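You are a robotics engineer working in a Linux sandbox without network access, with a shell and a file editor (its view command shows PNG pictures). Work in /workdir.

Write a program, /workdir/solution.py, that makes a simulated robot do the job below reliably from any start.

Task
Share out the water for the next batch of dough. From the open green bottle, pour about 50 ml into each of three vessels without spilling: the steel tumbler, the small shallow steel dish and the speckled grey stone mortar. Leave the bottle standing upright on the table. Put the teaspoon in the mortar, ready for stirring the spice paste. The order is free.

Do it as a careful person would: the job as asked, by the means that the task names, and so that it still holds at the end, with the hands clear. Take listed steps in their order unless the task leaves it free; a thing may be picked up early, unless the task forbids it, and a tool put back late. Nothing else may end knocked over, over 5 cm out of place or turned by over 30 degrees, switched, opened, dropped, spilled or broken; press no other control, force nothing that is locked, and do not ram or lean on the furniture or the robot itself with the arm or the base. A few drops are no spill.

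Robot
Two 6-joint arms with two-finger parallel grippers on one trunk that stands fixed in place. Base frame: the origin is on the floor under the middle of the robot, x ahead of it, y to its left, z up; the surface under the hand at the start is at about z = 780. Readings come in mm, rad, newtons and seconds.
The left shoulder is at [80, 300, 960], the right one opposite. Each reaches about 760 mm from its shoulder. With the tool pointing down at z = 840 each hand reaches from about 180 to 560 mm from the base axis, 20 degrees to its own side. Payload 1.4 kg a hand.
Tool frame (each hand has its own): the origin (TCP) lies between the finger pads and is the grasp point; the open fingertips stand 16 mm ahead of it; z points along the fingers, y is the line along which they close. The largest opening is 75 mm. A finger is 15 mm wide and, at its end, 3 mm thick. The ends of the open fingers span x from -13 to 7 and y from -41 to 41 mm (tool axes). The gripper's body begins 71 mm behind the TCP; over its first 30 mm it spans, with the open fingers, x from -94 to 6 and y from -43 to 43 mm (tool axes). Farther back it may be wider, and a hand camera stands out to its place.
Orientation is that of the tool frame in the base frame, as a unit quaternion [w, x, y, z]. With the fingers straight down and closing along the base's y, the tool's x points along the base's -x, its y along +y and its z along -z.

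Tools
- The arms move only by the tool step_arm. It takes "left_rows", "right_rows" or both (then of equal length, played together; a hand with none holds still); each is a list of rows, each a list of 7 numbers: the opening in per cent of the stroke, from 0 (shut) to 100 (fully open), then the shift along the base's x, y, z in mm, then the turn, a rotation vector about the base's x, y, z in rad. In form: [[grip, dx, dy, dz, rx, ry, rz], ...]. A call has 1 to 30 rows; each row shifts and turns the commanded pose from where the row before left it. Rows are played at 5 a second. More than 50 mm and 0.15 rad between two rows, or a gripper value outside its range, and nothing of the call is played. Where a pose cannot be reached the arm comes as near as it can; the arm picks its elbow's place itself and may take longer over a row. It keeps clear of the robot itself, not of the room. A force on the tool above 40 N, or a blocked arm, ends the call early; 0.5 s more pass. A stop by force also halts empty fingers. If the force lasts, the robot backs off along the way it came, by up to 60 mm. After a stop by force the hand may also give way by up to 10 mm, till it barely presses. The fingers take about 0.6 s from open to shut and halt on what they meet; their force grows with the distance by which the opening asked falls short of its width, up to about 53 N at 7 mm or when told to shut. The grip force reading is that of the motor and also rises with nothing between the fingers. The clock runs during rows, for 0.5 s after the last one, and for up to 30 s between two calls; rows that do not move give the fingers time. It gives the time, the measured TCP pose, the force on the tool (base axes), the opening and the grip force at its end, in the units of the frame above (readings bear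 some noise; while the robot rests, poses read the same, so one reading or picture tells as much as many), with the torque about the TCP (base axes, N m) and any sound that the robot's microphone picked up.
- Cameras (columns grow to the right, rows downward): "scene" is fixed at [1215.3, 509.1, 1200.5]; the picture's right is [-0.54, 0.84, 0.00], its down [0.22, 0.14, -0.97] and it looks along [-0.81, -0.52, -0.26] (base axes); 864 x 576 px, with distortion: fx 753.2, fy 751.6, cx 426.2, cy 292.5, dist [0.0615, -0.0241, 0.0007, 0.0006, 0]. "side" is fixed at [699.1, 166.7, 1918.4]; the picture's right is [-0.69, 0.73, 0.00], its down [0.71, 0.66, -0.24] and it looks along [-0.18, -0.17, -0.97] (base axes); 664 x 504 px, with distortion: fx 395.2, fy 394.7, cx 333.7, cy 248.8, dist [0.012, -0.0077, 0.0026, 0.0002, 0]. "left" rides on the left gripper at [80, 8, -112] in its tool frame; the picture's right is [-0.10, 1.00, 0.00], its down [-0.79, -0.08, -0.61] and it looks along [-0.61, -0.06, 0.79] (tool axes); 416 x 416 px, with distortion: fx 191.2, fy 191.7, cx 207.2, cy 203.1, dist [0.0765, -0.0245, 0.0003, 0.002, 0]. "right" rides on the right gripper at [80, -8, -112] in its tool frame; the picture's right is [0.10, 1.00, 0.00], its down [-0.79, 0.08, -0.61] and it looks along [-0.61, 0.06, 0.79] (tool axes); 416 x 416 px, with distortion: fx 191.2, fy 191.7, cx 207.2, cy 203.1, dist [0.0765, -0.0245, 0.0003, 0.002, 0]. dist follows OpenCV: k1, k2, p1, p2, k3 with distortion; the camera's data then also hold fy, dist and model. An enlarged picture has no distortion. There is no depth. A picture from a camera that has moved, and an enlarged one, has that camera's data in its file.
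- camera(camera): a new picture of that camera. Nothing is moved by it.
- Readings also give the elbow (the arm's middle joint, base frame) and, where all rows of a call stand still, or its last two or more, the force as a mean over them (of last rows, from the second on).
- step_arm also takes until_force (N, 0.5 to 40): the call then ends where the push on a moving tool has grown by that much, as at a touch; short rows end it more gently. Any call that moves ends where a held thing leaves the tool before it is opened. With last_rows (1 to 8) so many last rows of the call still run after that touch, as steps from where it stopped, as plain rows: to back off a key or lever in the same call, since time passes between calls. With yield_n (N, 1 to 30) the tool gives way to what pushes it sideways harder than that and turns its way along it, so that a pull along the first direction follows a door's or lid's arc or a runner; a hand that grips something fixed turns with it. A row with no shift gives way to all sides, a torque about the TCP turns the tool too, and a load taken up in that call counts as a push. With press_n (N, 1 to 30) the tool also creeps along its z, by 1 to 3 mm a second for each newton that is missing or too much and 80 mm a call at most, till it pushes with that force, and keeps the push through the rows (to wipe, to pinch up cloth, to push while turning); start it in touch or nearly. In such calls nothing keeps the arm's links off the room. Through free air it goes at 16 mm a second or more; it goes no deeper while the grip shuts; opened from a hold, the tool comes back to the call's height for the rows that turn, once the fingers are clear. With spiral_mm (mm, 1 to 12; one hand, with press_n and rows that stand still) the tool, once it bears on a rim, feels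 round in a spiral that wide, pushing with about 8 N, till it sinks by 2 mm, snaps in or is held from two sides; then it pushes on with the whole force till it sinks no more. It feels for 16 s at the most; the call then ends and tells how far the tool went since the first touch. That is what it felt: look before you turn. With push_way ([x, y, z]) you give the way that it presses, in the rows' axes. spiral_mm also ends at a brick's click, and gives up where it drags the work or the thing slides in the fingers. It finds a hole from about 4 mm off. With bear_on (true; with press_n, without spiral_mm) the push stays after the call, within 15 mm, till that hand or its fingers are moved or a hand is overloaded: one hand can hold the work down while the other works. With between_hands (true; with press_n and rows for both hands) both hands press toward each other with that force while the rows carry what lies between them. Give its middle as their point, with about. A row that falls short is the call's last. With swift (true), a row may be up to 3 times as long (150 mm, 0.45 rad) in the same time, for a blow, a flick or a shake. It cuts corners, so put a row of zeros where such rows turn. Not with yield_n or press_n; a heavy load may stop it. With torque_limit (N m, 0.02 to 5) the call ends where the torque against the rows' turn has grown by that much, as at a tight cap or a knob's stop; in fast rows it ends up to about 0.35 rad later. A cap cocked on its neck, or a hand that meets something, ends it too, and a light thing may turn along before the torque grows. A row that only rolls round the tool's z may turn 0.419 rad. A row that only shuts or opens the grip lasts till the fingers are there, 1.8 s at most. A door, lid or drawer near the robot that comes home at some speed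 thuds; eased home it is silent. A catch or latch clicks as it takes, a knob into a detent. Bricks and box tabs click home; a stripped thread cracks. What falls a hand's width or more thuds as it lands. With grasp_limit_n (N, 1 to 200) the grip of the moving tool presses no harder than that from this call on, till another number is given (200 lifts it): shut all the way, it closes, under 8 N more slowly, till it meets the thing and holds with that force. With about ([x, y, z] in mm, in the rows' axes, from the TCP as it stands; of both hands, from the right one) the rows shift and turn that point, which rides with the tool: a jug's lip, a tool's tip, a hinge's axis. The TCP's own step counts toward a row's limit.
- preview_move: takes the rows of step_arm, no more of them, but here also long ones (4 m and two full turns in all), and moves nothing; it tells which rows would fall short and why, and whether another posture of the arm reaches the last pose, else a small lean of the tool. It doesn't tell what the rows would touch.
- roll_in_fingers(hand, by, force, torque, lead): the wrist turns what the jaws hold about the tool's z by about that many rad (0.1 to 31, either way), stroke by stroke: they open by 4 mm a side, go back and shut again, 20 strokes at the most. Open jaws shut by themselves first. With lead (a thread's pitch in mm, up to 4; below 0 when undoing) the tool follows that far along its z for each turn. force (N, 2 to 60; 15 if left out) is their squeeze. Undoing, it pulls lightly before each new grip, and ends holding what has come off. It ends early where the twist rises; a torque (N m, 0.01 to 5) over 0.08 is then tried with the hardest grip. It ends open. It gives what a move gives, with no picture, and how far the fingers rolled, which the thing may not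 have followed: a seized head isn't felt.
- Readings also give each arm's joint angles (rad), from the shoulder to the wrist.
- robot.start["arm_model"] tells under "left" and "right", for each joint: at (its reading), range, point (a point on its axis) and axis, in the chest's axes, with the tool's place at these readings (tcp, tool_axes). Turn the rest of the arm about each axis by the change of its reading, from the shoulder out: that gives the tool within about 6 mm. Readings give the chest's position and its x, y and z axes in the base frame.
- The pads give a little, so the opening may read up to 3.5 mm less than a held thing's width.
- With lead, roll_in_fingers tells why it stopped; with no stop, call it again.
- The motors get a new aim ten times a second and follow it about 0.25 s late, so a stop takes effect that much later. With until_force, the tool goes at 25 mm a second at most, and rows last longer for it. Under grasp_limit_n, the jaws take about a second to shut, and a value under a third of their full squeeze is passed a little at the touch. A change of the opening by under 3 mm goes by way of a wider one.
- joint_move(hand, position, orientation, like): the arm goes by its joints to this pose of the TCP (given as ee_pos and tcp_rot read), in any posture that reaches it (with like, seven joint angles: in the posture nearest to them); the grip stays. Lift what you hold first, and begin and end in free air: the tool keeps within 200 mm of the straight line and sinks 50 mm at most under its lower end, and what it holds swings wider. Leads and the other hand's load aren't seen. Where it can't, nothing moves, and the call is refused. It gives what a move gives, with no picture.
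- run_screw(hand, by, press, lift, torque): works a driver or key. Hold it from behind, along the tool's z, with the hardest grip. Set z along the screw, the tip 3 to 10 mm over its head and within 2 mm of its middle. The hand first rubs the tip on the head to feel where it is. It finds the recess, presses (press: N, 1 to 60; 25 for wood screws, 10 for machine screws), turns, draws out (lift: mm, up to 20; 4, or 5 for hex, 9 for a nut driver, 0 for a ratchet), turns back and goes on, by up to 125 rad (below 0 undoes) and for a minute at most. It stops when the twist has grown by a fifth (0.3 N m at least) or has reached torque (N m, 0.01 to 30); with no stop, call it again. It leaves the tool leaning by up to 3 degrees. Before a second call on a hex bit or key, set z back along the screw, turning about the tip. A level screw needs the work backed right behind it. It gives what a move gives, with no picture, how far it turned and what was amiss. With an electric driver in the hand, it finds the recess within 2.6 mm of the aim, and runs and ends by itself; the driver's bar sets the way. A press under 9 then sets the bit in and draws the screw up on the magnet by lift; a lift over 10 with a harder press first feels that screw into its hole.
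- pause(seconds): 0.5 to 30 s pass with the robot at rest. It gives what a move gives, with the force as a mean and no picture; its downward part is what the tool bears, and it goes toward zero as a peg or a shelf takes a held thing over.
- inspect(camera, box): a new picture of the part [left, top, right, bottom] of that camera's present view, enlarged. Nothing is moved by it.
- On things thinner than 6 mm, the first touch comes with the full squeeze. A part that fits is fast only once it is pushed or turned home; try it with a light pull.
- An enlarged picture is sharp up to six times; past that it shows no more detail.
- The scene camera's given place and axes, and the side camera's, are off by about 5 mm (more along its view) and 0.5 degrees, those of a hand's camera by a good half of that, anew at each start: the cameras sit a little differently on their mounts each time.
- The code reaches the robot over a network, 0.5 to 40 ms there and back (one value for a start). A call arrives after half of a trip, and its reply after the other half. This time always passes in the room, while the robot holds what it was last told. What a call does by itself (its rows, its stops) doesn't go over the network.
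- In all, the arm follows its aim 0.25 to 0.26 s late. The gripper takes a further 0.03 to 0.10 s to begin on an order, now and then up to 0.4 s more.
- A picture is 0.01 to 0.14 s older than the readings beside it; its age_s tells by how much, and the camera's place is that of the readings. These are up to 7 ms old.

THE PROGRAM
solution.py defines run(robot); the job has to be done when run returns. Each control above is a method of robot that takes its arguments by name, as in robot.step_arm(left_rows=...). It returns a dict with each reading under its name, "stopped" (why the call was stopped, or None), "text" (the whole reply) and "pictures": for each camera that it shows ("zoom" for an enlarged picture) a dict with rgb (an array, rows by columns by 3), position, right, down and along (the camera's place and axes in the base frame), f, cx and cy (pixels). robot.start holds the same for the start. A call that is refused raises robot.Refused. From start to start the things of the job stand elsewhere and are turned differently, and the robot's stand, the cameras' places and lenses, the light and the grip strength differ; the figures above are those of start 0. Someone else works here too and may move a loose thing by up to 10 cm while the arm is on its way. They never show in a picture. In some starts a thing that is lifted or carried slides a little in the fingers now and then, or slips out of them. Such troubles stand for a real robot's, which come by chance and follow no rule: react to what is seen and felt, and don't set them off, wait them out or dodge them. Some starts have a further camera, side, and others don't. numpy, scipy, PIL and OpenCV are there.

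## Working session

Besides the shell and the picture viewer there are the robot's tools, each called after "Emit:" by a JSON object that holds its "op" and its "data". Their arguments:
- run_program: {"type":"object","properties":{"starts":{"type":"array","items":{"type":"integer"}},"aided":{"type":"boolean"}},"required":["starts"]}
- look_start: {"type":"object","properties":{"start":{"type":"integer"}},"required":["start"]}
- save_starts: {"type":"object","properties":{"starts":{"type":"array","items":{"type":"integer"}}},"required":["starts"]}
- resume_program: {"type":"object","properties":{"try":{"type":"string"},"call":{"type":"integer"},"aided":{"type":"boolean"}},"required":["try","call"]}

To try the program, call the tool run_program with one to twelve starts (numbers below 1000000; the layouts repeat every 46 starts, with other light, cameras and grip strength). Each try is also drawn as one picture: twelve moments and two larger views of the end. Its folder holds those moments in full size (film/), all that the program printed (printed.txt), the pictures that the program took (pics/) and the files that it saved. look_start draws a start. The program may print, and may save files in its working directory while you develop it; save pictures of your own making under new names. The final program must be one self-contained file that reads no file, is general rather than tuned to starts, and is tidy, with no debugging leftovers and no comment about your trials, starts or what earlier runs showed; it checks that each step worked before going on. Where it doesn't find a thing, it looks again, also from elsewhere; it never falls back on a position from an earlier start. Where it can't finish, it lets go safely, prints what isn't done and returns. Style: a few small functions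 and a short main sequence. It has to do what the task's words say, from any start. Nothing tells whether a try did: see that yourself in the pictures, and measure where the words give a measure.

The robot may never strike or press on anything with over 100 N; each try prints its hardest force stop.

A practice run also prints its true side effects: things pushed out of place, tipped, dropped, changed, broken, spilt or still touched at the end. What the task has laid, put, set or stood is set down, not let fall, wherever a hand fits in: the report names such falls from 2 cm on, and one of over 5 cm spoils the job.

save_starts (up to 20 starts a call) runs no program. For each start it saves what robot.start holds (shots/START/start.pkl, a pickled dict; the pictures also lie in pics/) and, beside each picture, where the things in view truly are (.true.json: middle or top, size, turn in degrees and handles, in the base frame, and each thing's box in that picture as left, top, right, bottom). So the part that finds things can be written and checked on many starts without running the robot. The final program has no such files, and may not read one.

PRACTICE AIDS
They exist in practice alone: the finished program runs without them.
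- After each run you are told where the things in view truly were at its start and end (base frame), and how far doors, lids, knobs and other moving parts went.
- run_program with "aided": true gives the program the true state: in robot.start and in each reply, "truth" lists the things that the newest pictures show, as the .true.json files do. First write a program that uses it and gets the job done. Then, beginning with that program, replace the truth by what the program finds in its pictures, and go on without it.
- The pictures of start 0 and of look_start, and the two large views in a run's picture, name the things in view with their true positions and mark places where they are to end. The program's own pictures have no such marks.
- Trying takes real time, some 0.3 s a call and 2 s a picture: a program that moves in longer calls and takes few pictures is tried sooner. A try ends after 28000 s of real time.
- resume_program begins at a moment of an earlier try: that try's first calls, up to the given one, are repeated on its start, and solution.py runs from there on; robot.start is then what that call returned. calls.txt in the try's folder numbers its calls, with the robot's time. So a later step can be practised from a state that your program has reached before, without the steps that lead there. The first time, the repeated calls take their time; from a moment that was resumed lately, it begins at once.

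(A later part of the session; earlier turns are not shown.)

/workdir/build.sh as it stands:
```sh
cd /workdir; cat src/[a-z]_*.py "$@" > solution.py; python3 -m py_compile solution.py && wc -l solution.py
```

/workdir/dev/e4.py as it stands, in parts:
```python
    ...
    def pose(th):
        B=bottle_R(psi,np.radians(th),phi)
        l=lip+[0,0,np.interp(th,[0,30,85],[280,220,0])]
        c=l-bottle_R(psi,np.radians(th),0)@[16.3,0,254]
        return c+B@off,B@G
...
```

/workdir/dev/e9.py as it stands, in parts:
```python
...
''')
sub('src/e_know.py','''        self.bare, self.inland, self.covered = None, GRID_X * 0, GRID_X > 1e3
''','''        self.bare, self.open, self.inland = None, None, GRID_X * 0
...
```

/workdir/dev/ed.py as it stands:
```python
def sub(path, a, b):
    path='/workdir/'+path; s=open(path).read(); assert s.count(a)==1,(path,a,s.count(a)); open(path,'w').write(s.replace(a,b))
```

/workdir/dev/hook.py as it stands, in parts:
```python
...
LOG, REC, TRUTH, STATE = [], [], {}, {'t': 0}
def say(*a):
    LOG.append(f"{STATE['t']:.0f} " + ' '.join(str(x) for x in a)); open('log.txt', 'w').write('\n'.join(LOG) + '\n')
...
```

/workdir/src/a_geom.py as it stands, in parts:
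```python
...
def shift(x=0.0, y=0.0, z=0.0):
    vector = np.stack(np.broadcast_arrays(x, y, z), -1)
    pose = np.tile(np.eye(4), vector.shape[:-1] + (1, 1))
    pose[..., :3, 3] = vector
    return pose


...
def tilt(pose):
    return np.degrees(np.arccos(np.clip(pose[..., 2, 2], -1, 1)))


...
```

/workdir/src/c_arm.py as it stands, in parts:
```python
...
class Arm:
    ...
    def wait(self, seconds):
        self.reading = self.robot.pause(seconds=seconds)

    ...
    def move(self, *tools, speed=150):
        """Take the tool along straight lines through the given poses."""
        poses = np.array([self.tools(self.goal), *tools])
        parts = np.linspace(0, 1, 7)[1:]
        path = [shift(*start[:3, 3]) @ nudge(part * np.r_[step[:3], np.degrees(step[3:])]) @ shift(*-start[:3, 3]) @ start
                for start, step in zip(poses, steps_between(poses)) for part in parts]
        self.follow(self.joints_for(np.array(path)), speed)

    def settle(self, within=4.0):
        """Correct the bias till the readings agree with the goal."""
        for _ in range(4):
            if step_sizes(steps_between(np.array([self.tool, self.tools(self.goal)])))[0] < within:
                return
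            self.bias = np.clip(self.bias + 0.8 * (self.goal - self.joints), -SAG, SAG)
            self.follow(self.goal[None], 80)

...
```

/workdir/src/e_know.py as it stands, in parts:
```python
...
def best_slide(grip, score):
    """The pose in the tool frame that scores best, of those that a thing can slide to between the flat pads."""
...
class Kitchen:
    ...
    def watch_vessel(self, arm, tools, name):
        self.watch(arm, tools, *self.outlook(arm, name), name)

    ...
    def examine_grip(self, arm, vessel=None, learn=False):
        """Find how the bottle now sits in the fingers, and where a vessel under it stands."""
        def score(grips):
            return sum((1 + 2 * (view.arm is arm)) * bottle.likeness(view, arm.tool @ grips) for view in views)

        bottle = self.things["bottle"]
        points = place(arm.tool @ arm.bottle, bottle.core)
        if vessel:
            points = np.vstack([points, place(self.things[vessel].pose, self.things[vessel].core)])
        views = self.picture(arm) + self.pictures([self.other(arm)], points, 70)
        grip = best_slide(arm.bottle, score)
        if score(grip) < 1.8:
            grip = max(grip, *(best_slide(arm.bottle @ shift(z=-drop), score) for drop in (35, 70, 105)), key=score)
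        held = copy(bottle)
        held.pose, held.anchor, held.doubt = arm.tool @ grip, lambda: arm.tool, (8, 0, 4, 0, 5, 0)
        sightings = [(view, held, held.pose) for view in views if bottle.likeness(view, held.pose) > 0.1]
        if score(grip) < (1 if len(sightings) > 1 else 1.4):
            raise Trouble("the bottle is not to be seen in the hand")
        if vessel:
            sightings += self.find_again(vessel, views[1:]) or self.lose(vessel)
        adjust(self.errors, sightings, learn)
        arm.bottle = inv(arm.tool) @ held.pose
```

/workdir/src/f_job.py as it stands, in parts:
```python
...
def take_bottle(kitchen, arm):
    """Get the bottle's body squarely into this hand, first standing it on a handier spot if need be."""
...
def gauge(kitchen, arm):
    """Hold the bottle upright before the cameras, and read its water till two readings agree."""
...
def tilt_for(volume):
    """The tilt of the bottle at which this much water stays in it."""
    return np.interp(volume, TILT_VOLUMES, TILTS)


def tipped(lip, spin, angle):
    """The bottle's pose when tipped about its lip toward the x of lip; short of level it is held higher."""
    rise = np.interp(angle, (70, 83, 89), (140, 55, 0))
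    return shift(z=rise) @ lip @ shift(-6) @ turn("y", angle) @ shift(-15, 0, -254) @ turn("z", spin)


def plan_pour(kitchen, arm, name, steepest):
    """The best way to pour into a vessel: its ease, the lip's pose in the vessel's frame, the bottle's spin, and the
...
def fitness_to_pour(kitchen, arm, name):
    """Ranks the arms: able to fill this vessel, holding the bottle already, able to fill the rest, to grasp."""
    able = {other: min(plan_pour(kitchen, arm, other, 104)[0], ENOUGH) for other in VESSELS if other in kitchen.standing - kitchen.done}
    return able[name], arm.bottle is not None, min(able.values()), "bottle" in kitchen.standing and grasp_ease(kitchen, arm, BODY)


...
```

View /workdir/runs/015_start7/film.png

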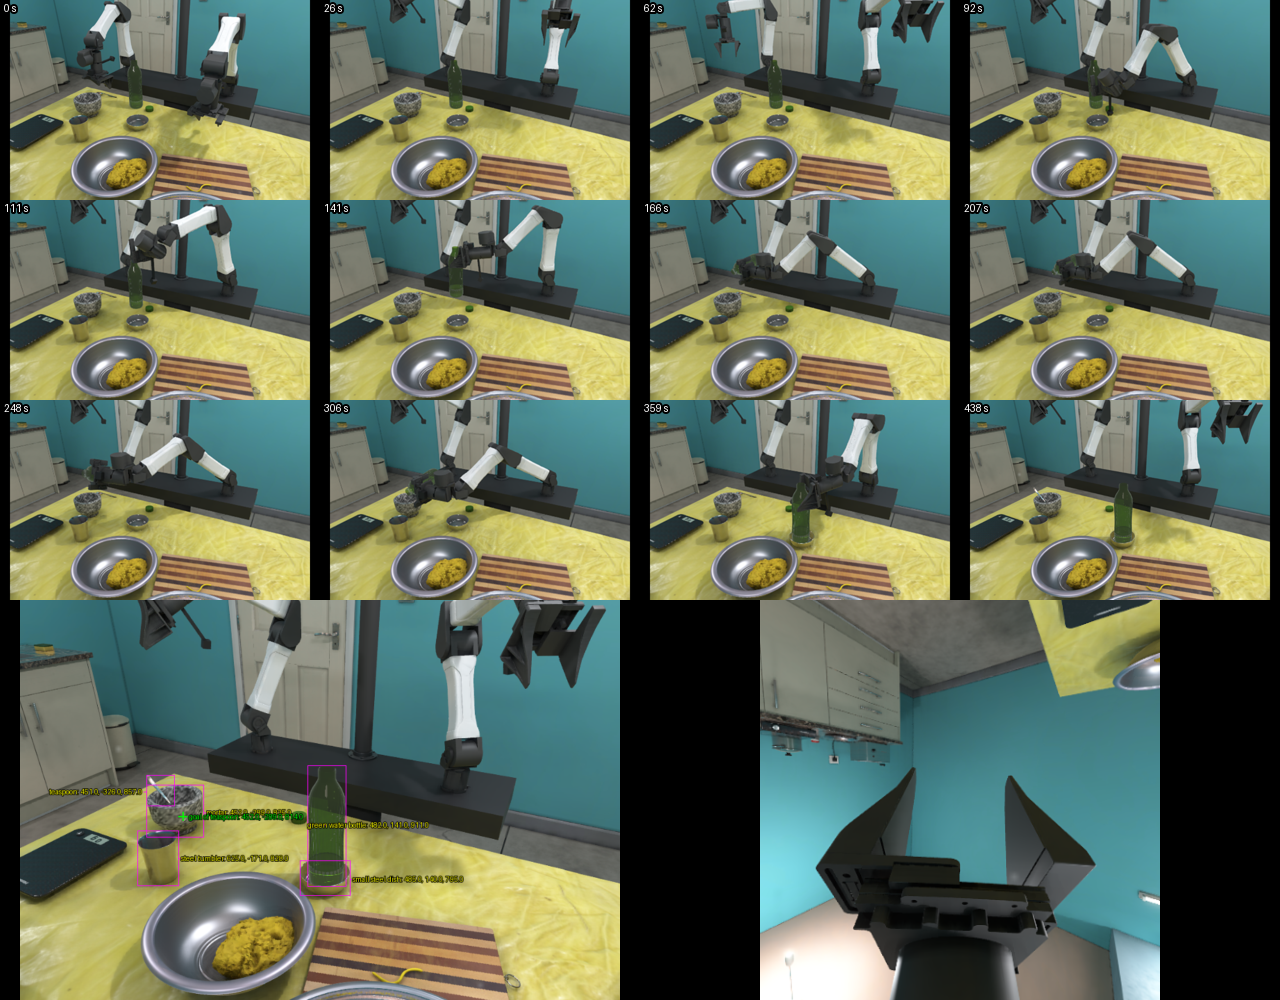

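```bash
cd /workdir && python3 - <<'EOF'
import sys; sys.path.insert(0,'dev')
from ed import sub
sub('src/e_know.py','''        if score(grip) < 1.8:
            grip = max(grip, *(best_slide(arm.bottle @ shift(z=-drop), score) for drop in (35, 70, 105)), key=score)
''','''        if score(grip) < 1.8 or way(grip) > 12:
            grip = max(grip, *(best_slide(arm.bottle @ shift(z=-drop), score) for drop in (35, 70, 105)),
                       key=lambda grip: score(grip) - 0.005 * way(grip))
''')
sub('src/e_know.py','''for view in views)

        bottle = self.things["bottle"]
''','''for view in views)

        def way(grip):
            return abs((inv(grip) - inv(arm.bottle))[2, 3])

        bottle = self.things["bottle"]
''')
EOF
cat > dev/probe.py <<'EOF'

def put_spoon(kitchen): pass
def pour(kitchen, name):
    if name != 'mortar': return
    arm = max(kitchen.arms, key=lambda arm: fitness_to_pour(kitchen, arm, name))
    take_bottle(kitchen, arm)
    water = gauge(kitchen, arm); lead = 0.3
    room, lip, spin, joints = plan_pour(kitchen, arm, name, 98)
    vessel = kitchen.things[name]
    def tools(*angles): return tipped(vessel.pose @ lip, spin, np.array(angles, float)) @ inv(arm.bottle)
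    k = int(abs(vessel.pose[0, 3]) * 10) % 2
    for excess, dwell in ((0.8, 8), (1, 0), (2, 0), (1, 1.0 + k), (0.3, 8), (1.2, 0), (0.5, 8)):
        kitchen.watch_vessel(arm, tools(70, 83, 89, 97), name); arm.settle(8)
        for aim in (83, 89, 89):
            arm.move(*tools(aim), speed=90); arm.settle(3.5); kitchen.examine_grip(arm, name, learn=dwell == 8 and excess == 0.8)
        eq = tilt_for(water) - lead
        aim += eq - 1.0 - tilt(arm.tool @ arm.bottle); arm.move(*tools(aim), speed=18)
        t0 = tilt(arm.tool @ arm.bottle); time0 = STATE['t']
        aim += eq + excess - t0; arm.move(*tools(aim), speed=100)
        t1 = tilt(arm.tool @ arm.bottle); time1 = STATE['t']
        if dwell: arm.wait(dwell)
        t2 = tilt(arm.tool @ arm.bottle); time2 = STATE['t']
        arm.move(*tools(aim - 5), speed=140); time3 = STATE['t']
        arm.move(*tools(83, 70))
        now = gauge(kitchen, arm)
        say('PROBE', f'{excess} {dwell} V {water:.1f} {now:.1f} eqs {tilt_for(water):.2f} {tilt_for(now):.2f} tilts {t0:.2f} {t1:.2f} {t2:.2f} times {time1 - time0:.2f} {time2 - time0:.2f} {time3 - time0:.2f}')
        water = now
        if dwell == 8: lead = tilt_for(now) - t2
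EOF
sh build.sh dev/hook.py dev/probe.py; for s in 3 8 14 9; do echo == $s; sed -n '/seek spoon/,$p' runs/015_start$s/log.txt | grep -vE "PROBE|settle|chest|  scene|seat|joints \[|camera" | sed -n '/examine.*spoon/,$p' | sed -E 's/ off \[.*//; s/err\(tool.*//' | cut -c1-130; done; grep -h -B3 "seek spoon" runs/015*/log.txt | grep -E "look_down|seek" | cut -c1-120
```

```text
1582 solution.py
== 3
377 examine 0.8 spoon [ 314.  -314.1  787. ] tilt 0.0 yaw 148 votes 0.92 true [317.0, -316.0, 787.0] yaw 148.0 tilt 0 z [780.0, 79
379 examine 0.5 spoon [ 314.4 -314.   787. ] tilt 0.0 yaw 148 votes 0.98 true [317.0, -316.0, 787.0] yaw 148.0 tilt 0 z [780.0, 79
383   jaws r 40.0 30.1 [ 329.4 -319.7  849.2] 
386     z 799.9 lag 0.5 push 1.2
387     z 798.3 lag 4.9 push 5.2
387     z 798.1 lag 7.7 push 6.4
389   jaws r 0 6.2 [ 328.8 -317.9  798.1] 
391 PRINT spoon: the right arm was stopped (stopped in row 6 (right hand): the held thing left the tool; the commanded pose is now
394   jaws r 100 75.1 [ 324.6 -317.2  875.2] 
397   jaws r 100 75.1 [ 374.  -320.9  982.8] 
399   jaws l 100 75.0 [ 290.8  462.  1189.2] 
401   jaws l 100 75.0 [ 290.8  462.  1189.2] 
408 examine 30.2 spoon [ 311.6 -319.   787. ] tilt 0.0 yaw 178 votes 0.91 true [313.0, -320.0, 787.0] yaw 177.0 tilt 13 z [777.0, 
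408 PRINT spoon: the spoon has been moved
411   jaws r 100 75.1 [ 328.7 -319.1  874.3] 
415   jaws r 100 75.1 [ 378.9 -320.6  986.1] 
417   jaws l 100 75.0 [ 291.   462.3 1189.1] 
418   jaws l 100 75.0 [ 291.   462.3 1189.1] 
425 examine 1.6 spoon [ 313.1 -319.4  787. ] tilt 0.0 yaw 179 votes 0.91 true [313.0, -320.0, 787.0] yaw 177.0 tilt 13 z [777.0, 7
427 examine 0.2 spoon [ 313.1 -319.4  787. ] tilt 0.0 yaw 179 votes 1.15 true [313.0, -320.0, 787.0] yaw 177.0 tilt 13 z [777.0, 7
431   jaws r 40.0 29.7 [ 354.2 -320.1  850.1] 
433     z 800.6 lag -0.1 push 1.9
434     z 796.8 lag 2.1 push 5.6
435     z 796.7 lag 5.0 push 7.1
436     z 796.6 lag 7.9 push 9.2
438   jaws r 0 2.3 [ 357.2 -320.1  796.5] 
440 lift_spoon right 30
450 examine 90.7 mortar [ 492.5 -462.8  823.8] tilt 0.0 votes 0.92 true [493.0, -465.0, 825.0] yaw 101.0 tilt 0 z [780.0, 870.0]
450 PRINT spoon: the mortar has been moved
455   jaws l 100 75.0 [ 409.5   15.6 1094.8] 
456   jaws l 100 75.0 [ 409.5   15.6 1094.8] 
459 examine 0.3 mortar [ 492.7 -462.7  823.8] tilt 0.0 votes 0.99 true [493.0, -465.0, 825.0] yaw 101.0 tilt 0 z [780.0, 870.0]
459   slid by [-2.2  1.3] 5.1 score [47. 88.]
459   slid by [ 2.5 -4.8] -1.1 score [ 53. 110.]
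459   slid by [ 6.8 -7.5] -1.7 score [39. 75.]
459 PRINT spoon: the spoon has shifted in the fingers
465   jaws l 100 75.0 [ 392.    52.6 1128. ] 
466   jaws l 100 75.0 [ 392.    52.6 1127.9] 
487 survey tumbler [ 607.5 -120.3  827. ] tilt 0.0 votes 1.73 true [610.0, -122.0, 828.0] yaw 150.0 tilt 0 z [780.0, 875.0]
487 survey mortar [ 492.2 -462.9  823.8] tilt 0.0 votes 1.23 true [493.0, -465.0, 825.0] yaw 101.0 tilt 0 z [780.0, 870.0]
487 survey bottle [ 565.2 -254.   906.8] tilt 0.0 votes 2.45 true [567.0, -256.0, 907.0] yaw 9.0 tilt 0 z [780.0, 1034.0]
487 survey dish [384.7  74.7 795. ] tilt 0.0 votes 3.02 true [389.0, 73.0, 795.0] yaw -71.0 tilt 0 z [780.0, 811.0]
506 examine 0.5 mortar [ 492.3 -462.4  823.8] tilt 0.0 votes 0.94 true [493.0, -465.0, 825.0] yaw 101.0 tilt 0 z [780.0, 870.0]
506   slid by [ 2.6 -3.9] -0.1 score [64. 89.]
506   slid by [ 7.4 -3. ] 8.6 score [ 0. 34.]
506   slid by [ 6.3 -0.3] 6.8 score [28. 52.]
512     z 892.7 lag -2.9 push 3.1
515   jaws r 40.0 30.1 [ 543.  -423.4  892.7] 
519   jaws r 100 75.0 [ 542.  -422.7  985.4] 
519 in mortar True true [525.0, -444.0, 858.0] yaw -150.0 tilt 53 z [797.0, 919.0] true [493.0, -465.0, 825.0] yaw 101.0 tilt 0 z 
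533 PRINT real 1502 p c Lr Sr in=True
== 8
328 examine 3.2 spoon [ 299.8 -179.8  787. ] tilt 0.0 yaw 139 votes 1.23 true [294.0, -181.0, 787.0] yaw 138.0 tilt 0 z [780.0, 79
330 examine 0.9 spoon [ 299.3 -179.2  787. ] tilt 0.0 yaw 140 votes 1.19 true [294.0, -181.0, 787.0] yaw 138.0 tilt 0 z [780.0, 79
334   jaws r 40.0 30.1 [ 336.5 -210.2  849.4] 
336     z 800.6 lag 0.1 push 0.7
337     z 797.1 lag 2.6 push 4.9
338     z 796.9 lag 5.4 push 7.7
339     z 797.0 lag 8.5 push 8.6
341   jaws r 0 8.2 [ 334.5 -208.4  797. ] 
342 lift_spoon right 33
351 examine 1.5 mortar [ 463.6 -343.5  823.8] tilt 0.0 votes 0.52 true [458.0, -346.0, 825.0] yaw -10.0 tilt 0 z [780.0, 870.0]
351   slid by [ 2.7 -0.4] 5.4 score [ 63. 116.]
359     z 904.6 lag 3.1 push 1.8
361   jaws r 40.0 30.1 [ 481.8 -402.3  900.4] 
364   jaws r 100 74.7 [ 477.3 -401.5  987.2] 
364 in mortar True true [468.0, -384.0, 859.0] yaw 103.0 tilt 53 z [799.0, 919.0] true [458.0, -346.0, 825.0] yaw -10.0 tilt 0 z [
377 PRINT real 1759 p c p c Lr Sr in=True
== 14
321 examine 2.4 spoon [ 275.9 -402.2  787. ] tilt 0.0 yaw 127 votes 1.12 true [294.0, -398.0, 787.0] yaw 127.0 tilt 0 z [780.0, 79
323 examine 1.0 spoon [ 276.8 -402.2  787. ] tilt 0.0 yaw 127 votes 1.09 true [294.0, -398.0, 787.0] yaw 127.0 tilt 0 z [780.0, 79
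326   jaws r 40.0 30.1 [ 307.4 -445.   849.8] 
329     z 799.4 lag 0.1 push 2.5
330     z 796.7 lag 3.4 push 4.4
330     z 796.4 lag 6.1 push 5.5
332   jaws r 0 7.9 [ 305.4 -444.4  796.5] 
334 lift_spoon right 36
344 examine 48.9 mortar [ 529.3 -480.1  823.8] tilt 0.0 votes 0.39 true [546.0, -472.0, 825.0] yaw -113.0 tilt 0 z [780.0, 870.0]
344 PRINT spoon: the mortar has been moved
348   jaws l 100 74.9 [ 439.3    0.4 1099.4] 
349   jaws l 100 74.9 [ 439.4    0.4 1099.4] 
354 examine 0.2 mortar [ 529.3 -479.9  823.8] tilt 0.0 votes 0.44 true [546.0, -472.0, 825.0] yaw -113.0 tilt 0 z [780.0, 870.0]
354   slid by [2.7 7. ] 5.0 score [11. 88.]
362     z 916.5 lag 8.0 push 1.8
363     z 913.5 lag 11.0 push 1.4
365   jaws r 40.0 29.8 [ 583.9 -464.6  912.7] 
369   jaws r 100 74.6 [ 583.7 -465.2 1003.6] 
369 in mortar True true [584.0, -461.0, 858.0] yaw -165.0 tilt 52 z [799.0, 918.0] true [546.0, -472.0, 825.0] yaw -113.0 tilt 0 z
380 PRINT real 1765 p c Lr Sr in=True
== 9
325 examine 1.7 spoon [ 389.7 -305.6  787. ] tilt 0.0 yaw 125 votes 1.04 true [390.0, -304.0, 787.0] yaw 124.0 tilt 0 z [780.0, 79
328 examine 0.3 spoon [ 389.9 -305.4  787. ] tilt 0.0 yaw 125 votes 1.03 true [390.0, -304.0, 787.0] yaw 124.0 tilt 0 z [780.0, 79
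331   jaws r 40.0 29.6 [ 390.2 -306.8  848.4] 
333     z 799.8 lag 0.5 push 2.4
334     z 796.0 lag 2.7 push 5.0
335     z 795.9 lag 5.6 push 6.5
336     z 795.7 lag 8.4 push 10.0
338   jaws r 0 5.4 [ 391.  -307.9  795.9] 
340 lift_spoon right 57
352     z 798.4 lag -1.0 push 1.9
353     z 794.8 lag 1.5 push 3.4
354     z 794.6 lag 4.3 push 6.6
354     z 794.6 lag 7.3 push 9.3
356   jaws r 40.0 30.2 [ 384.1 -278.2  795.5] 
360   jaws r 100 74.8 [ 376.6 -276.9  867.7] 
368 examine 2.6 spoon [ 381.2 -283.   787. ] tilt 0.0 yaw -121 votes 1.66 true [382.0, -280.0, 787.0] yaw -121.0 tilt 0 z [780.0, 
370 examine 0.2 spoon [ 381.6 -283.1  787. ] tilt 0.0 yaw -121 votes 1.40 true [382.0, -280.0, 787.0] yaw -121.0 tilt 0 z [780.0, 
374   jaws r 40.0 29.8 [ 405.8 -237.8  848.8] 
377     z 800.5 lag 1.1 push 2.8
378     z 798.6 lag 5.3 push 2.8
378     z 798.3 lag 8.0 push 5.1
380   jaws r 0 8.0 [ 408.4 -239.3  798.3] 
382 lift_spoon right 36
392 examine 7.4 mortar [ 440.2 -462.9  823.8] tilt 0.0 votes 0.41 true [444.0, -454.0, 825.0] yaw 87.0 tilt 0 z [780.0, 870.0]
392   slid by [ 1.6 -5.5] -0.4 score [38. 74.]
401     z 905.9 lag 7.7 push 0.3
402     z 902.5 lag 10.3 push 1.1
404   jaws r 40.0 30.1 [ 484.4 -416.6  897.1] 
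407   jaws r 100 74.7 [ 483.7 -415.   994.6] 
407 in mortar True true [470.0, -435.0, 854.0] yaw -134.0 tilt 47 z [798.0, 911.0] true [444.0, -454.0, 825.0] yaw 87.0 tilt 0 z [
417 PRINT real 1918 p c Lr Sr Sr in=True
61   look_down [ 340. -350.  780.] 160 votes before None
64   look_down [ 328.  -222.6  787.8] 70 votes before 1.2372312554192173
64 seek spoon [ 327.3 -233.8  787. ] tilt 0.0 yaw 89 votes 2.87 true [324.0, -229.0, 787.0] yaw 88.0 tilt 0 z [780.0, 79
62   look_down [ 340. -350.  780.] 160 votes before None
65   look_down [ 301.4 -255.5  787.8] 70 votes before 1.1509457665763387
65 seek spoon [ 300.1 -257.3  787. ] tilt 0.0 yaw 33 votes 2.62 true [308.0, -258.0, 787.0] yaw 33.0 tilt 0 z [780.0, 79
62   look_down [ 340. -350.  780.] 160 votes before None
65   look_down [ 270.7 -401.3  787.8] 70 votes before 0.8380555412448161
65 seek spoon [ 273.4 -404.   787. ] tilt 0.0 yaw 126 votes 1.70 true [294.0, -398.0, 787.0] yaw 127.0 tilt 0 z [780.0, 
61   look_down [ 340. -350.  780.] 160 votes before None
64   look_down [ 300.5 -299.9  787.8] 70 votes before 0.8320470577124535
64 seek spoon [ 302.8 -304.1  787. ] tilt 0.0 yaw 77 votes 1.78 true [309.0, -311.0, 787.0] yaw 77.0 tilt 0 z [780.0, 79
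62   look_down [ 340. -350.  780.] 160 votes before None
65   look_down [ 309.  -311.6  787.8] 70 votes before 1.3651479331236023
65 seek spoon [ 315.1 -313.8  787. ] tilt 0.0 yaw 149 votes 2.77 true [317.0, -316.0, 787.0] yaw 148.0 tilt 0 z [780.0, 
62   look_down [ 340. -350.  780.] 160 votes before None
66   look_down [ 255.6 -359.6  787.8] 70 votes before 1.470636043416893
66 seek spoon [ 256.2 -353.8  787. ] tilt 0.0 yaw -83 votes 3.07 true [247.0, -353.0, 787.0] yaw -82.0 tilt 0 z [780.0, 
66   look_down [ 336.6 -558.5  787.8] 70 votes before 0.1674276648670019
71   look_down [ 340. -120.  780.] 160 votes before 0.1674276648670019
74   look_down [ 294.4 -180.2  787.8] 70 votes before 0.7825441734256918
74 seek spoon [ 298.7 -183.3  787. ] tilt 0.0 yaw 138 votes 1.61 true [294.0, -181.0, 787.0] yaw 138.0 tilt 0 z [780.0, 
62   look_down [ 340. -350.  780.] 160 votes before None
65   look_down [ 381.5 -302.2  787.8] 70 votes before 0.9181489241720303
65 seek spoon [ 388.2 -304.7  787. ] tilt 0.0 yaw 124 votes 1.91 true [390.0, -304.0, 787.0] yaw 124.0 tilt 0 z [780.0, 
```

Emit:
{"op": "run_program", "data": {"starts": [0,5,12,15,16], "aided": true}}

```text
start 0: the program ran to its end; ended at 389 s after 275 calls; force stops 0; side effects: none; picture: runs/016_start0/film.png
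truly, at the start (base frame, mm): green water bottle middle [320.0, -188.0, 907.0], turned 103.0 degrees; steel tumbler middle [511.0, -135.0, 828.0], turned -168.0 degrees; small steel dish middle [434.0, 46.0, 795.0], turned -66.0 degrees; mortar middle [457.0, -432.0, 825.0], turned -164.0 degrees; teaspoon middle [298.0, -422.0, 787.0], turned 89.0 degrees; bottle cap middle [330.0, -90.0, 789.0], turned -90.0 degrees; striped board middle [672.0, 309.0, 788.0], turned -73.0 degrees; hanging ring middle [622.0, 463.0, 785.0], turned to -0.4 degrees (shut -1.0, open 100.0); dough strand middle [710.0, 305.0, 798.0]; kitchen scale tare button middle [654.0, -505.0, 799.0], slid to -0.0 (shut 0.0, open 2.0); kitchen scale middle [740.0, -450.0, 789.0], turned -90.0 degrees; dough scrap middle [726.0, 34.0, 794.0]; dough lump middle [780.0, 88.0, 812.0]; dough ring middle [824.0, 369.0, 786.0]; dough ring middle [828.0, 344.0, 786.0]; dough ring middle [822.0, 393.0, 786.0]
truly, at the end (base frame, mm): green water bottle middle [355.0, 205.0, 907.0], turned 105.0 degrees; steel tumbler middle [511.0, -135.0, 828.0], turned -168.0 degrees; small steel dish middle [434.0, 46.0, 795.0], turned -66.0 degrees; mortar middle [457.0, -432.0, 825.0], turned -164.0 degrees; teaspoon middle [298.0, -422.0, 787.0], turned 89.0 degrees; pail lid middle [600.0, 720.0, 1048.0], turned -90.0 degrees
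truly, parts that move: hanging ring turns from -1 (shut) to 100 (open) degrees: -0.4 at the start, -0.4 to -0.4 on the way, -0.4 at the end; kitchen scale tare button slides from 0 (shut) to 2 (open) mm: -0 at the start, -0 to -0 on the way, -0 at the end
389 real 1014 p c Lr 179 163 165 152 139 117 113 94

start 5: the program ran to its end; ended at 411 s after 280 calls; force stops 0; side effects: none; picture: runs/016_start5/film.png
truly, at the start (base frame, mm): green water bottle middle [488.0, -239.0, 907.0], turned 89.0 degrees; steel tumbler middle [558.0, -115.0, 828.0], turned -93.0 degrees; small steel dish middle [399.0, 124.0, 795.0], turned -54.0 degrees; mortar middle [410.0, -483.0, 825.0], turned 60.0 degrees; work table top [805.0, 350.0, 780.0], turned -90.0 degrees; teaspoon middle [309.0, -146.0, 787.0], turned 14.0 degrees; bottle cap middle [330.0, -40.0, 789.0], turned -90.0 degrees; striped board middle [672.0, 359.0, 788.0], turned -73.0 degrees; dough strand middle [710.0, 355.0, 798.0]; kitchen scale tare button middle [654.0, -455.0, 799.0], slid to -0.0 (shut 0.0, open 2.0); dough scrap middle [726.0, 84.0, 794.0]; dough lump middle [780.0, 138.0, 812.0]; steel mixing bowl middle [785.0, 98.0, 821.0], turned -90.0 degrees
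truly, at the end (base frame, mm): green water bottle middle [539.0, 32.0, 907.0], turned 133.0 degrees; steel tumbler middle [558.0, -115.0, 828.0], turned -93.0 degrees; small steel dish middle [399.0, 124.0, 795.0], turned -54.0 degrees; mortar middle [410.0, -483.0, 825.0], turned 60.0 degrees; work table top [805.0, 350.0, 780.0], turned -90.0 degrees; teaspoon middle [309.0, -146.0, 787.0], turned 14.0 degrees
truly, parts that move: kitchen scale tare button slides from 0 (shut) to 2 (open) mm: -0 at the start, -0 to -0 on the way, -0 at the end
410 real 1027 p c Lr 182 143 142 128 120 123 116 101

start 12: the program ran to its end; ended at 390 s after 270 calls; force stops 0; side effects: none; picture: runs/016_start12/film.png
truly, at the start (base frame, mm): green water bottle middle [432.0, -223.0, 907.0], turned -114.0 degrees; steel tumbler middle [457.0, -12.0, 828.0], turned 85.0 degrees; small steel dish middle [442.0, 121.0, 795.0], turned 59.0 degrees; mortar middle [432.0, -411.0, 825.0], turned 127.0 degrees; work table top [755.0, 400.0, 780.0], turned -90.0 degrees; teaspoon middle [272.0, -314.0, 787.0], turned 46.0 degrees; kitchen scale tare button middle [604.0, -405.0, 799.0], slid to -0.0 (shut 0.0, open 2.0); kitchen scale middle [690.0, -350.0, 789.0], turned -90.0 degrees; striped board middle [622.0, 409.0, 788.0], turned -73.0 degrees; dough strand middle [660.0, 405.0, 798.0]; bottle cap middle [280.0, 10.0, 789.0], turned -90.0 degrees; hanging ring middle [572.0, 563.0, 785.0], turned to -0.4 degrees (shut -1.0, open 100.0); dough scrap middle [676.0, 134.0, 794.0]; dough lump middle [730.0, 188.0, 812.0]; steel mixing bowl middle [735.0, 148.0, 821.0], turned -90.0 degrees; dough ring middle [785.0, 421.0, 786.0]
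truly, at the end (base frame, mm): green water bottle middle [295.0, 232.0, 907.0], turned -32.0 degrees; steel tumbler middle [457.0, -12.0, 828.0], turned 85.0 degrees; small steel dish middle [442.0, 121.0, 795.0], turned 59.0 degrees; mortar middle [432.0, -411.0, 825.0], turned 127.0 degrees; work table top [755.0, 400.0, 780.0], turned -90.0 degrees; teaspoon middle [272.0, -314.0, 787.0], turned 46.0 degrees
truly, parts that move: kitchen scale tare button slides from 0 (shut) to 2 (open) mm: -0 at the start, -0 to -0 on the way, -0 at the end; hanging ring turns from -1 (shut) to 100 (open) degrees: -0.4 at the start, -0.4 to -0.4 on the way, -0.4 at the end
390 real 951 p c Lr 183 167 165 155 139 138 135 119

start 15: the program ran to its end; ended at 399 s after 290 calls; force stops 0; side effects: none; picture: runs/016_start15/film.png
truly, at the start (base frame, mm): green water bottle middle [472.0, -185.0, 907.0], turned -147.0 degrees; steel tumbler middle [717.0, -163.0, 828.0], turned -139.0 degrees; small steel dish middle [529.0, -22.0, 795.0], turned -43.0 degrees; mortar middle [432.0, -421.0, 825.0], turned -171.0 degrees; work table top [805.0, 300.0, 780.0], turned -90.0 degrees; teaspoon middle [332.0, -263.0, 787.0], turned -177.0 degrees; bottle cap middle [330.0, -90.0, 789.0], turned -90.0 degrees; striped board middle [672.0, 309.0, 788.0], turned -73.0 degrees; dough strand middle [710.0, 305.0, 798.0]; kitchen scale tare button middle [654.0, -505.0, 799.0], slid to -0.0 (shut 0.0, open 2.0); kitchen scale middle [740.0, -450.0, 789.0], turned -90.0 degrees; dough scrap middle [726.0, 34.0, 794.0]; dough lump middle [780.0, 88.0, 812.0]; dough ring middle [824.0, 369.0, 786.0]; dough ring middle [828.0, 344.0, 786.0]; dough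 ring middle [822.0, 393.0, 786.0]
truly, at the end (base frame, mm): green water bottle middle [372.0, 59.0, 907.0], turned -86.0 degrees; steel tumbler middle [717.0, -163.0, 828.0], turned -139.0 degrees; small steel dish middle [529.0, -22.0, 795.0], turned -43.0 degrees; mortar middle [432.0, -421.0, 825.0], turned -171.0 degrees; work table top [805.0, 300.0, 780.0], turned -90.0 degrees; teaspoon middle [332.0, -263.0, 787.0], turned -177.0 degrees; pail lid middle [600.0, 720.0, 1048.0], turned -90.0 degrees
truly, parts that move: kitchen scale tare button slides from 0 (shut) to 2 (open) mm: -0 at the start, -0 to -0 on the way, -0 at the end
399 real 998 p c Lr 182 163 162 155 142 141 138 118

start 16: the program ran to its end; ended at 392 s after 285 calls; force stops 0; side effects: none; picture: runs/016_start16/film.png
truly, at the start (base frame, mm): green water bottle middle [438.0, -232.0, 907.0], turned 162.0 degrees; steel tumbler middle [541.0, -223.0, 828.0], turned 108.0 degrees; small steel dish middle [483.0, -46.0, 795.0], turned 20.0 degrees; mortar middle [495.0, -399.0, 825.0], turned 162.0 degrees; work table top [805.0, 300.0, 780.0], turned -90.0 degrees; teaspoon middle [286.0, -308.0, 787.0], turned -129.0 degrees; striped board middle [672.0, 309.0, 788.0], turned -73.0 degrees; kitchen scale tare button middle [654.0, -505.0, 799.0], slid to -0.0 (shut 0.0, open 2.0); dough strand middle [710.0, 305.0, 798.0]; bottle cap middle [330.0, -90.0, 789.0], turned -90.0 degrees; kitchen scale middle [740.0, -450.0, 789.0], turned -90.0 degrees; dough scrap middle [726.0, 34.0, 794.0]; dough lump middle [780.0, 88.0, 812.0]; dough ring middle [824.0, 369.0, 786.0]; dough ring middle [828.0, 344.0, 786.0]; dough ring middle [822.0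, 393.0, 786.0]
truly, at the end (base frame, mm): green water bottle middle [357.0, 88.0, 907.0], turned -121.0 degrees; steel tumbler middle [541.0, -223.0, 828.0], turned 108.0 degrees; small steel dish middle [483.0, -46.0, 795.0], turned 20.0 degrees; mortar middle [495.0, -399.0, 825.0], turned 162.0 degrees; work table top [805.0, 300.0, 780.0], turned -90.0 degrees; teaspoon middle [286.0, -308.0, 787.0], turned -129.0 degrees; pail lid middle [600.0, 720.0, 1048.0], turned -90.0 degrees
truly, parts that move: kitchen scale tare button slides from 0 (shut) to 2 (open) mm: -0 at the start, -0 to -0 on the way, -0 at the end
392 real 990 p c Lr 183 159 159 149 137 117 115 100
```

```bash
cd /workdir; ls; wc -l src/*; cat build.sh; grep PROBE runs/016*/log.txt | head -80
```

```text
__pycache__
build.sh
dev
mont.py
pics
prof.py
runs
shots
solution.py
src
src_old1
src_old2
src_old3
start0
summ.py
v
  151 src/a_geom.py
   44 src/b_room.py
  171 src/c_arm.py
  320 src/d_see.py
  269 src/e_know.py
  267 src/f_job.py
  262 src/g_spoon.py
 1484 total
cd /workdir; cat src/[a-z]_*.py "$@" > solution.py; python3 -m py_compile solution.py && wc -l solution.py
runs/016_start0/log.txt:144 PROBE 0.8 8 V 179.3 162.9 eqs 91.85 92.49 tilts 90.48 92.02 92.26 times 0.70 9.20 9.90
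runs/016_start0/log.txt:177 PROBE 1 0 V 162.9 164.9 eqs 92.49 92.41 tilts 91.44 92.92 92.92 times 0.80 0.80 1.50
runs/016_start0/log.txt:212 PROBE 2 0 V 164.9 151.5 eqs 92.41 92.94 tilts 90.36 94.15 94.15 times 0.70 0.70 1.40
runs/016_start0/log.txt:246 PROBE 1 1.0 V 151.5 138.6 eqs 92.94 93.40 tilts 91.51 94.15 94.15 times 0.70 2.20 3.00
runs/016_start0/log.txt:285 PROBE 0.3 8 V 138.6 116.8 eqs 93.40 94.18 tilts 91.48 93.97 93.96 times 0.80 9.30 10.00
runs/016_start0/log.txt:318 PROBE 1.2 0 V 116.8 113.4 eqs 94.18 94.31 tilts 92.70 95.29 95.29 times 0.70 0.70 1.40
runs/016_start0/log.txt:359 PROBE 0.5 8 V 113.4 93.5 eqs 94.31 95.06 tilts 93.03 94.83 94.94 times 0.70 9.20 10.00
runs/016_start12/log.txt:140 PROBE 0.8 8 V 182.8 167.4 eqs 91.73 92.32 tilts 90.48 92.54 92.59 times 0.70 9.20 9.90
runs/016_start12/log.txt:171 PROBE 1 0 V 167.4 164.9 eqs 92.32 92.41 tilts 91.43 93.73 93.73 times 0.80 0.80 1.50
runs/016_start12/log.txt:205 PROBE 2 0 V 164.9 154.5 eqs 92.41 92.82 tilts 91.55 95.01 95.01 times 0.70 0.70 1.40
runs/016_start12/log.txt:243 PROBE 1 2.0 V 154.5 139.1 eqs 92.82 93.38 tilts 92.45 94.17 94.16 times 0.80 3.30 4.00
runs/016_start12/log.txt:285 PROBE 0.3 8 V 139.1 138.1 eqs 93.38 93.42 tilts 92.87 93.76 93.68 times 0.70 9.20 10.00
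runs/016_start12/log.txt:316 PROBE 1.2 0 V 138.1 135.2 eqs 93.42 93.52 tilts 92.79 95.04 95.04 times 0.80 0.80 1.50
runs/016_start12/log.txt:359 PROBE 0.5 8 V 135.2 118.8 eqs 93.52 94.11 tilts 93.19 94.03 94.04 times 0.70 9.30 10.00
runs/016_start15/log.txt:147 PROBE 0.8 8 V 181.8 163.4 eqs 91.77 92.47 tilts 89.64 91.98 91.98 times 0.70 9.20 9.90
runs/016_start15/log.txt:178 PROBE 1 0 V 163.4 161.9 eqs 92.47 92.53 tilts 90.56 92.83 92.83 times 0.70 0.70 1.40
runs/016_start15/log.txt:214 PROBE 2 0 V 161.9 155.5 eqs 92.53 92.78 tilts 90.83 93.59 93.59 times 0.80 0.80 1.50
runs/016_start15/log.txt:252 PROBE 1 2.0 V 155.5 141.6 eqs 92.78 93.30 tilts 90.42 93.28 93.48 times 0.80 3.30 4.10
runs/016_start15/log.txt:295 PROBE 0.3 8 V 141.6 141.1 eqs 93.30 93.31 tilts 91.17 92.77 92.88 times 0.70 9.20 9.90
runs/016_start15/log.txt:329 PROBE 1.2 0 V 141.1 138.1 eqs 93.31 93.42 tilts 91.84 94.10 94.10 times 0.70 0.70 1.40
runs/016_start15/log.txt:371 PROBE 0.5 8 V 138.1 117.8 eqs 93.42 94.14 tilts 91.62 93.55 93.64 times 0.70 9.20 10.00
runs/016_start16/log.txt:148 PROBE 0.8 8 V 182.8 159.5 eqs 91.73 92.63 tilts 89.96 92.25 92.25 times 0.70 9.20 10.00
runs/016_start16/log.txt:179 PROBE 1 0 V 159.5 159.5 eqs 92.63 92.63 tilts 91.45 93.11 93.11 times 0.70 0.70 1.60
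runs/016_start16/log.txt:214 PROBE 2 0 V 159.5 149.1 eqs 92.63 93.03 tilts 90.42 94.25 94.25 times 0.90 0.90 1.70
runs/016_start16/log.txt:248 PROBE 1 1.0 V 149.1 136.7 eqs 93.03 93.47 tilts 91.44 93.73 93.73 times 0.70 2.30 3.00
runs/016_start16/log.txt:288 PROBE 0.3 8 V 136.7 116.8 eqs 93.47 94.18 tilts 91.79 93.85 93.85 times 0.70 9.20 10.00
runs/016_start16/log.txt:322 PROBE 1.2 0 V 116.8 114.8 eqs 94.18 94.25 tilts 92.58 94.92 94.92 times 0.80 0.80 1.50
runs/016_start16/log.txt:364 PROBE 0.5 8 V 114.8 100.0 eqs 94.25 94.80 tilts 92.18 94.52 94.58 times 0.80 9.30 10.00
runs/016_start5/log.txt:147 PROBE 0.8 8 V 181.8 142.6 eqs 91.77 93.26 tilts 90.09 92.32 92.49 times 0.70 9.20 10.00
runs/016_start5/log.txt:181 PROBE 1 0 V 142.6 141.6 eqs 93.26 93.30 tilts 91.39 93.92 93.92 times 0.70 0.70 1.40
runs/016_start5/log.txt:223 PROBE 2 0 V 141.6 128.2 eqs 93.30 93.77 tilts 90.99 94.99 94.99 times 0.90 0.90 1.80
runs/016_start5/log.txt:260 PROBE 1 1.0 V 128.2 119.8 eqs 93.77 94.07 tilts 91.59 94.10 93.99 times 0.80 2.30 3.00
runs/016_start5/log.txt:303 PROBE 0.3 8 V 119.8 122.8 eqs 94.07 93.96 tilts 92.03 93.68 93.69 times 0.80 9.30 10.10
runs/016_start5/log.txt:339 PROBE 1.2 0 V 122.8 116.3 eqs 93.96 94.20 tilts 91.71 94.55 94.55 times 0.80 0.80 1.50
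runs/016_start5/log.txt:383 PROBE 0.5 8 V 116.3 101.5 eqs 94.20 94.75 tilts 92.29 94.19 94.19 times 0.80 9.40 10.10
```

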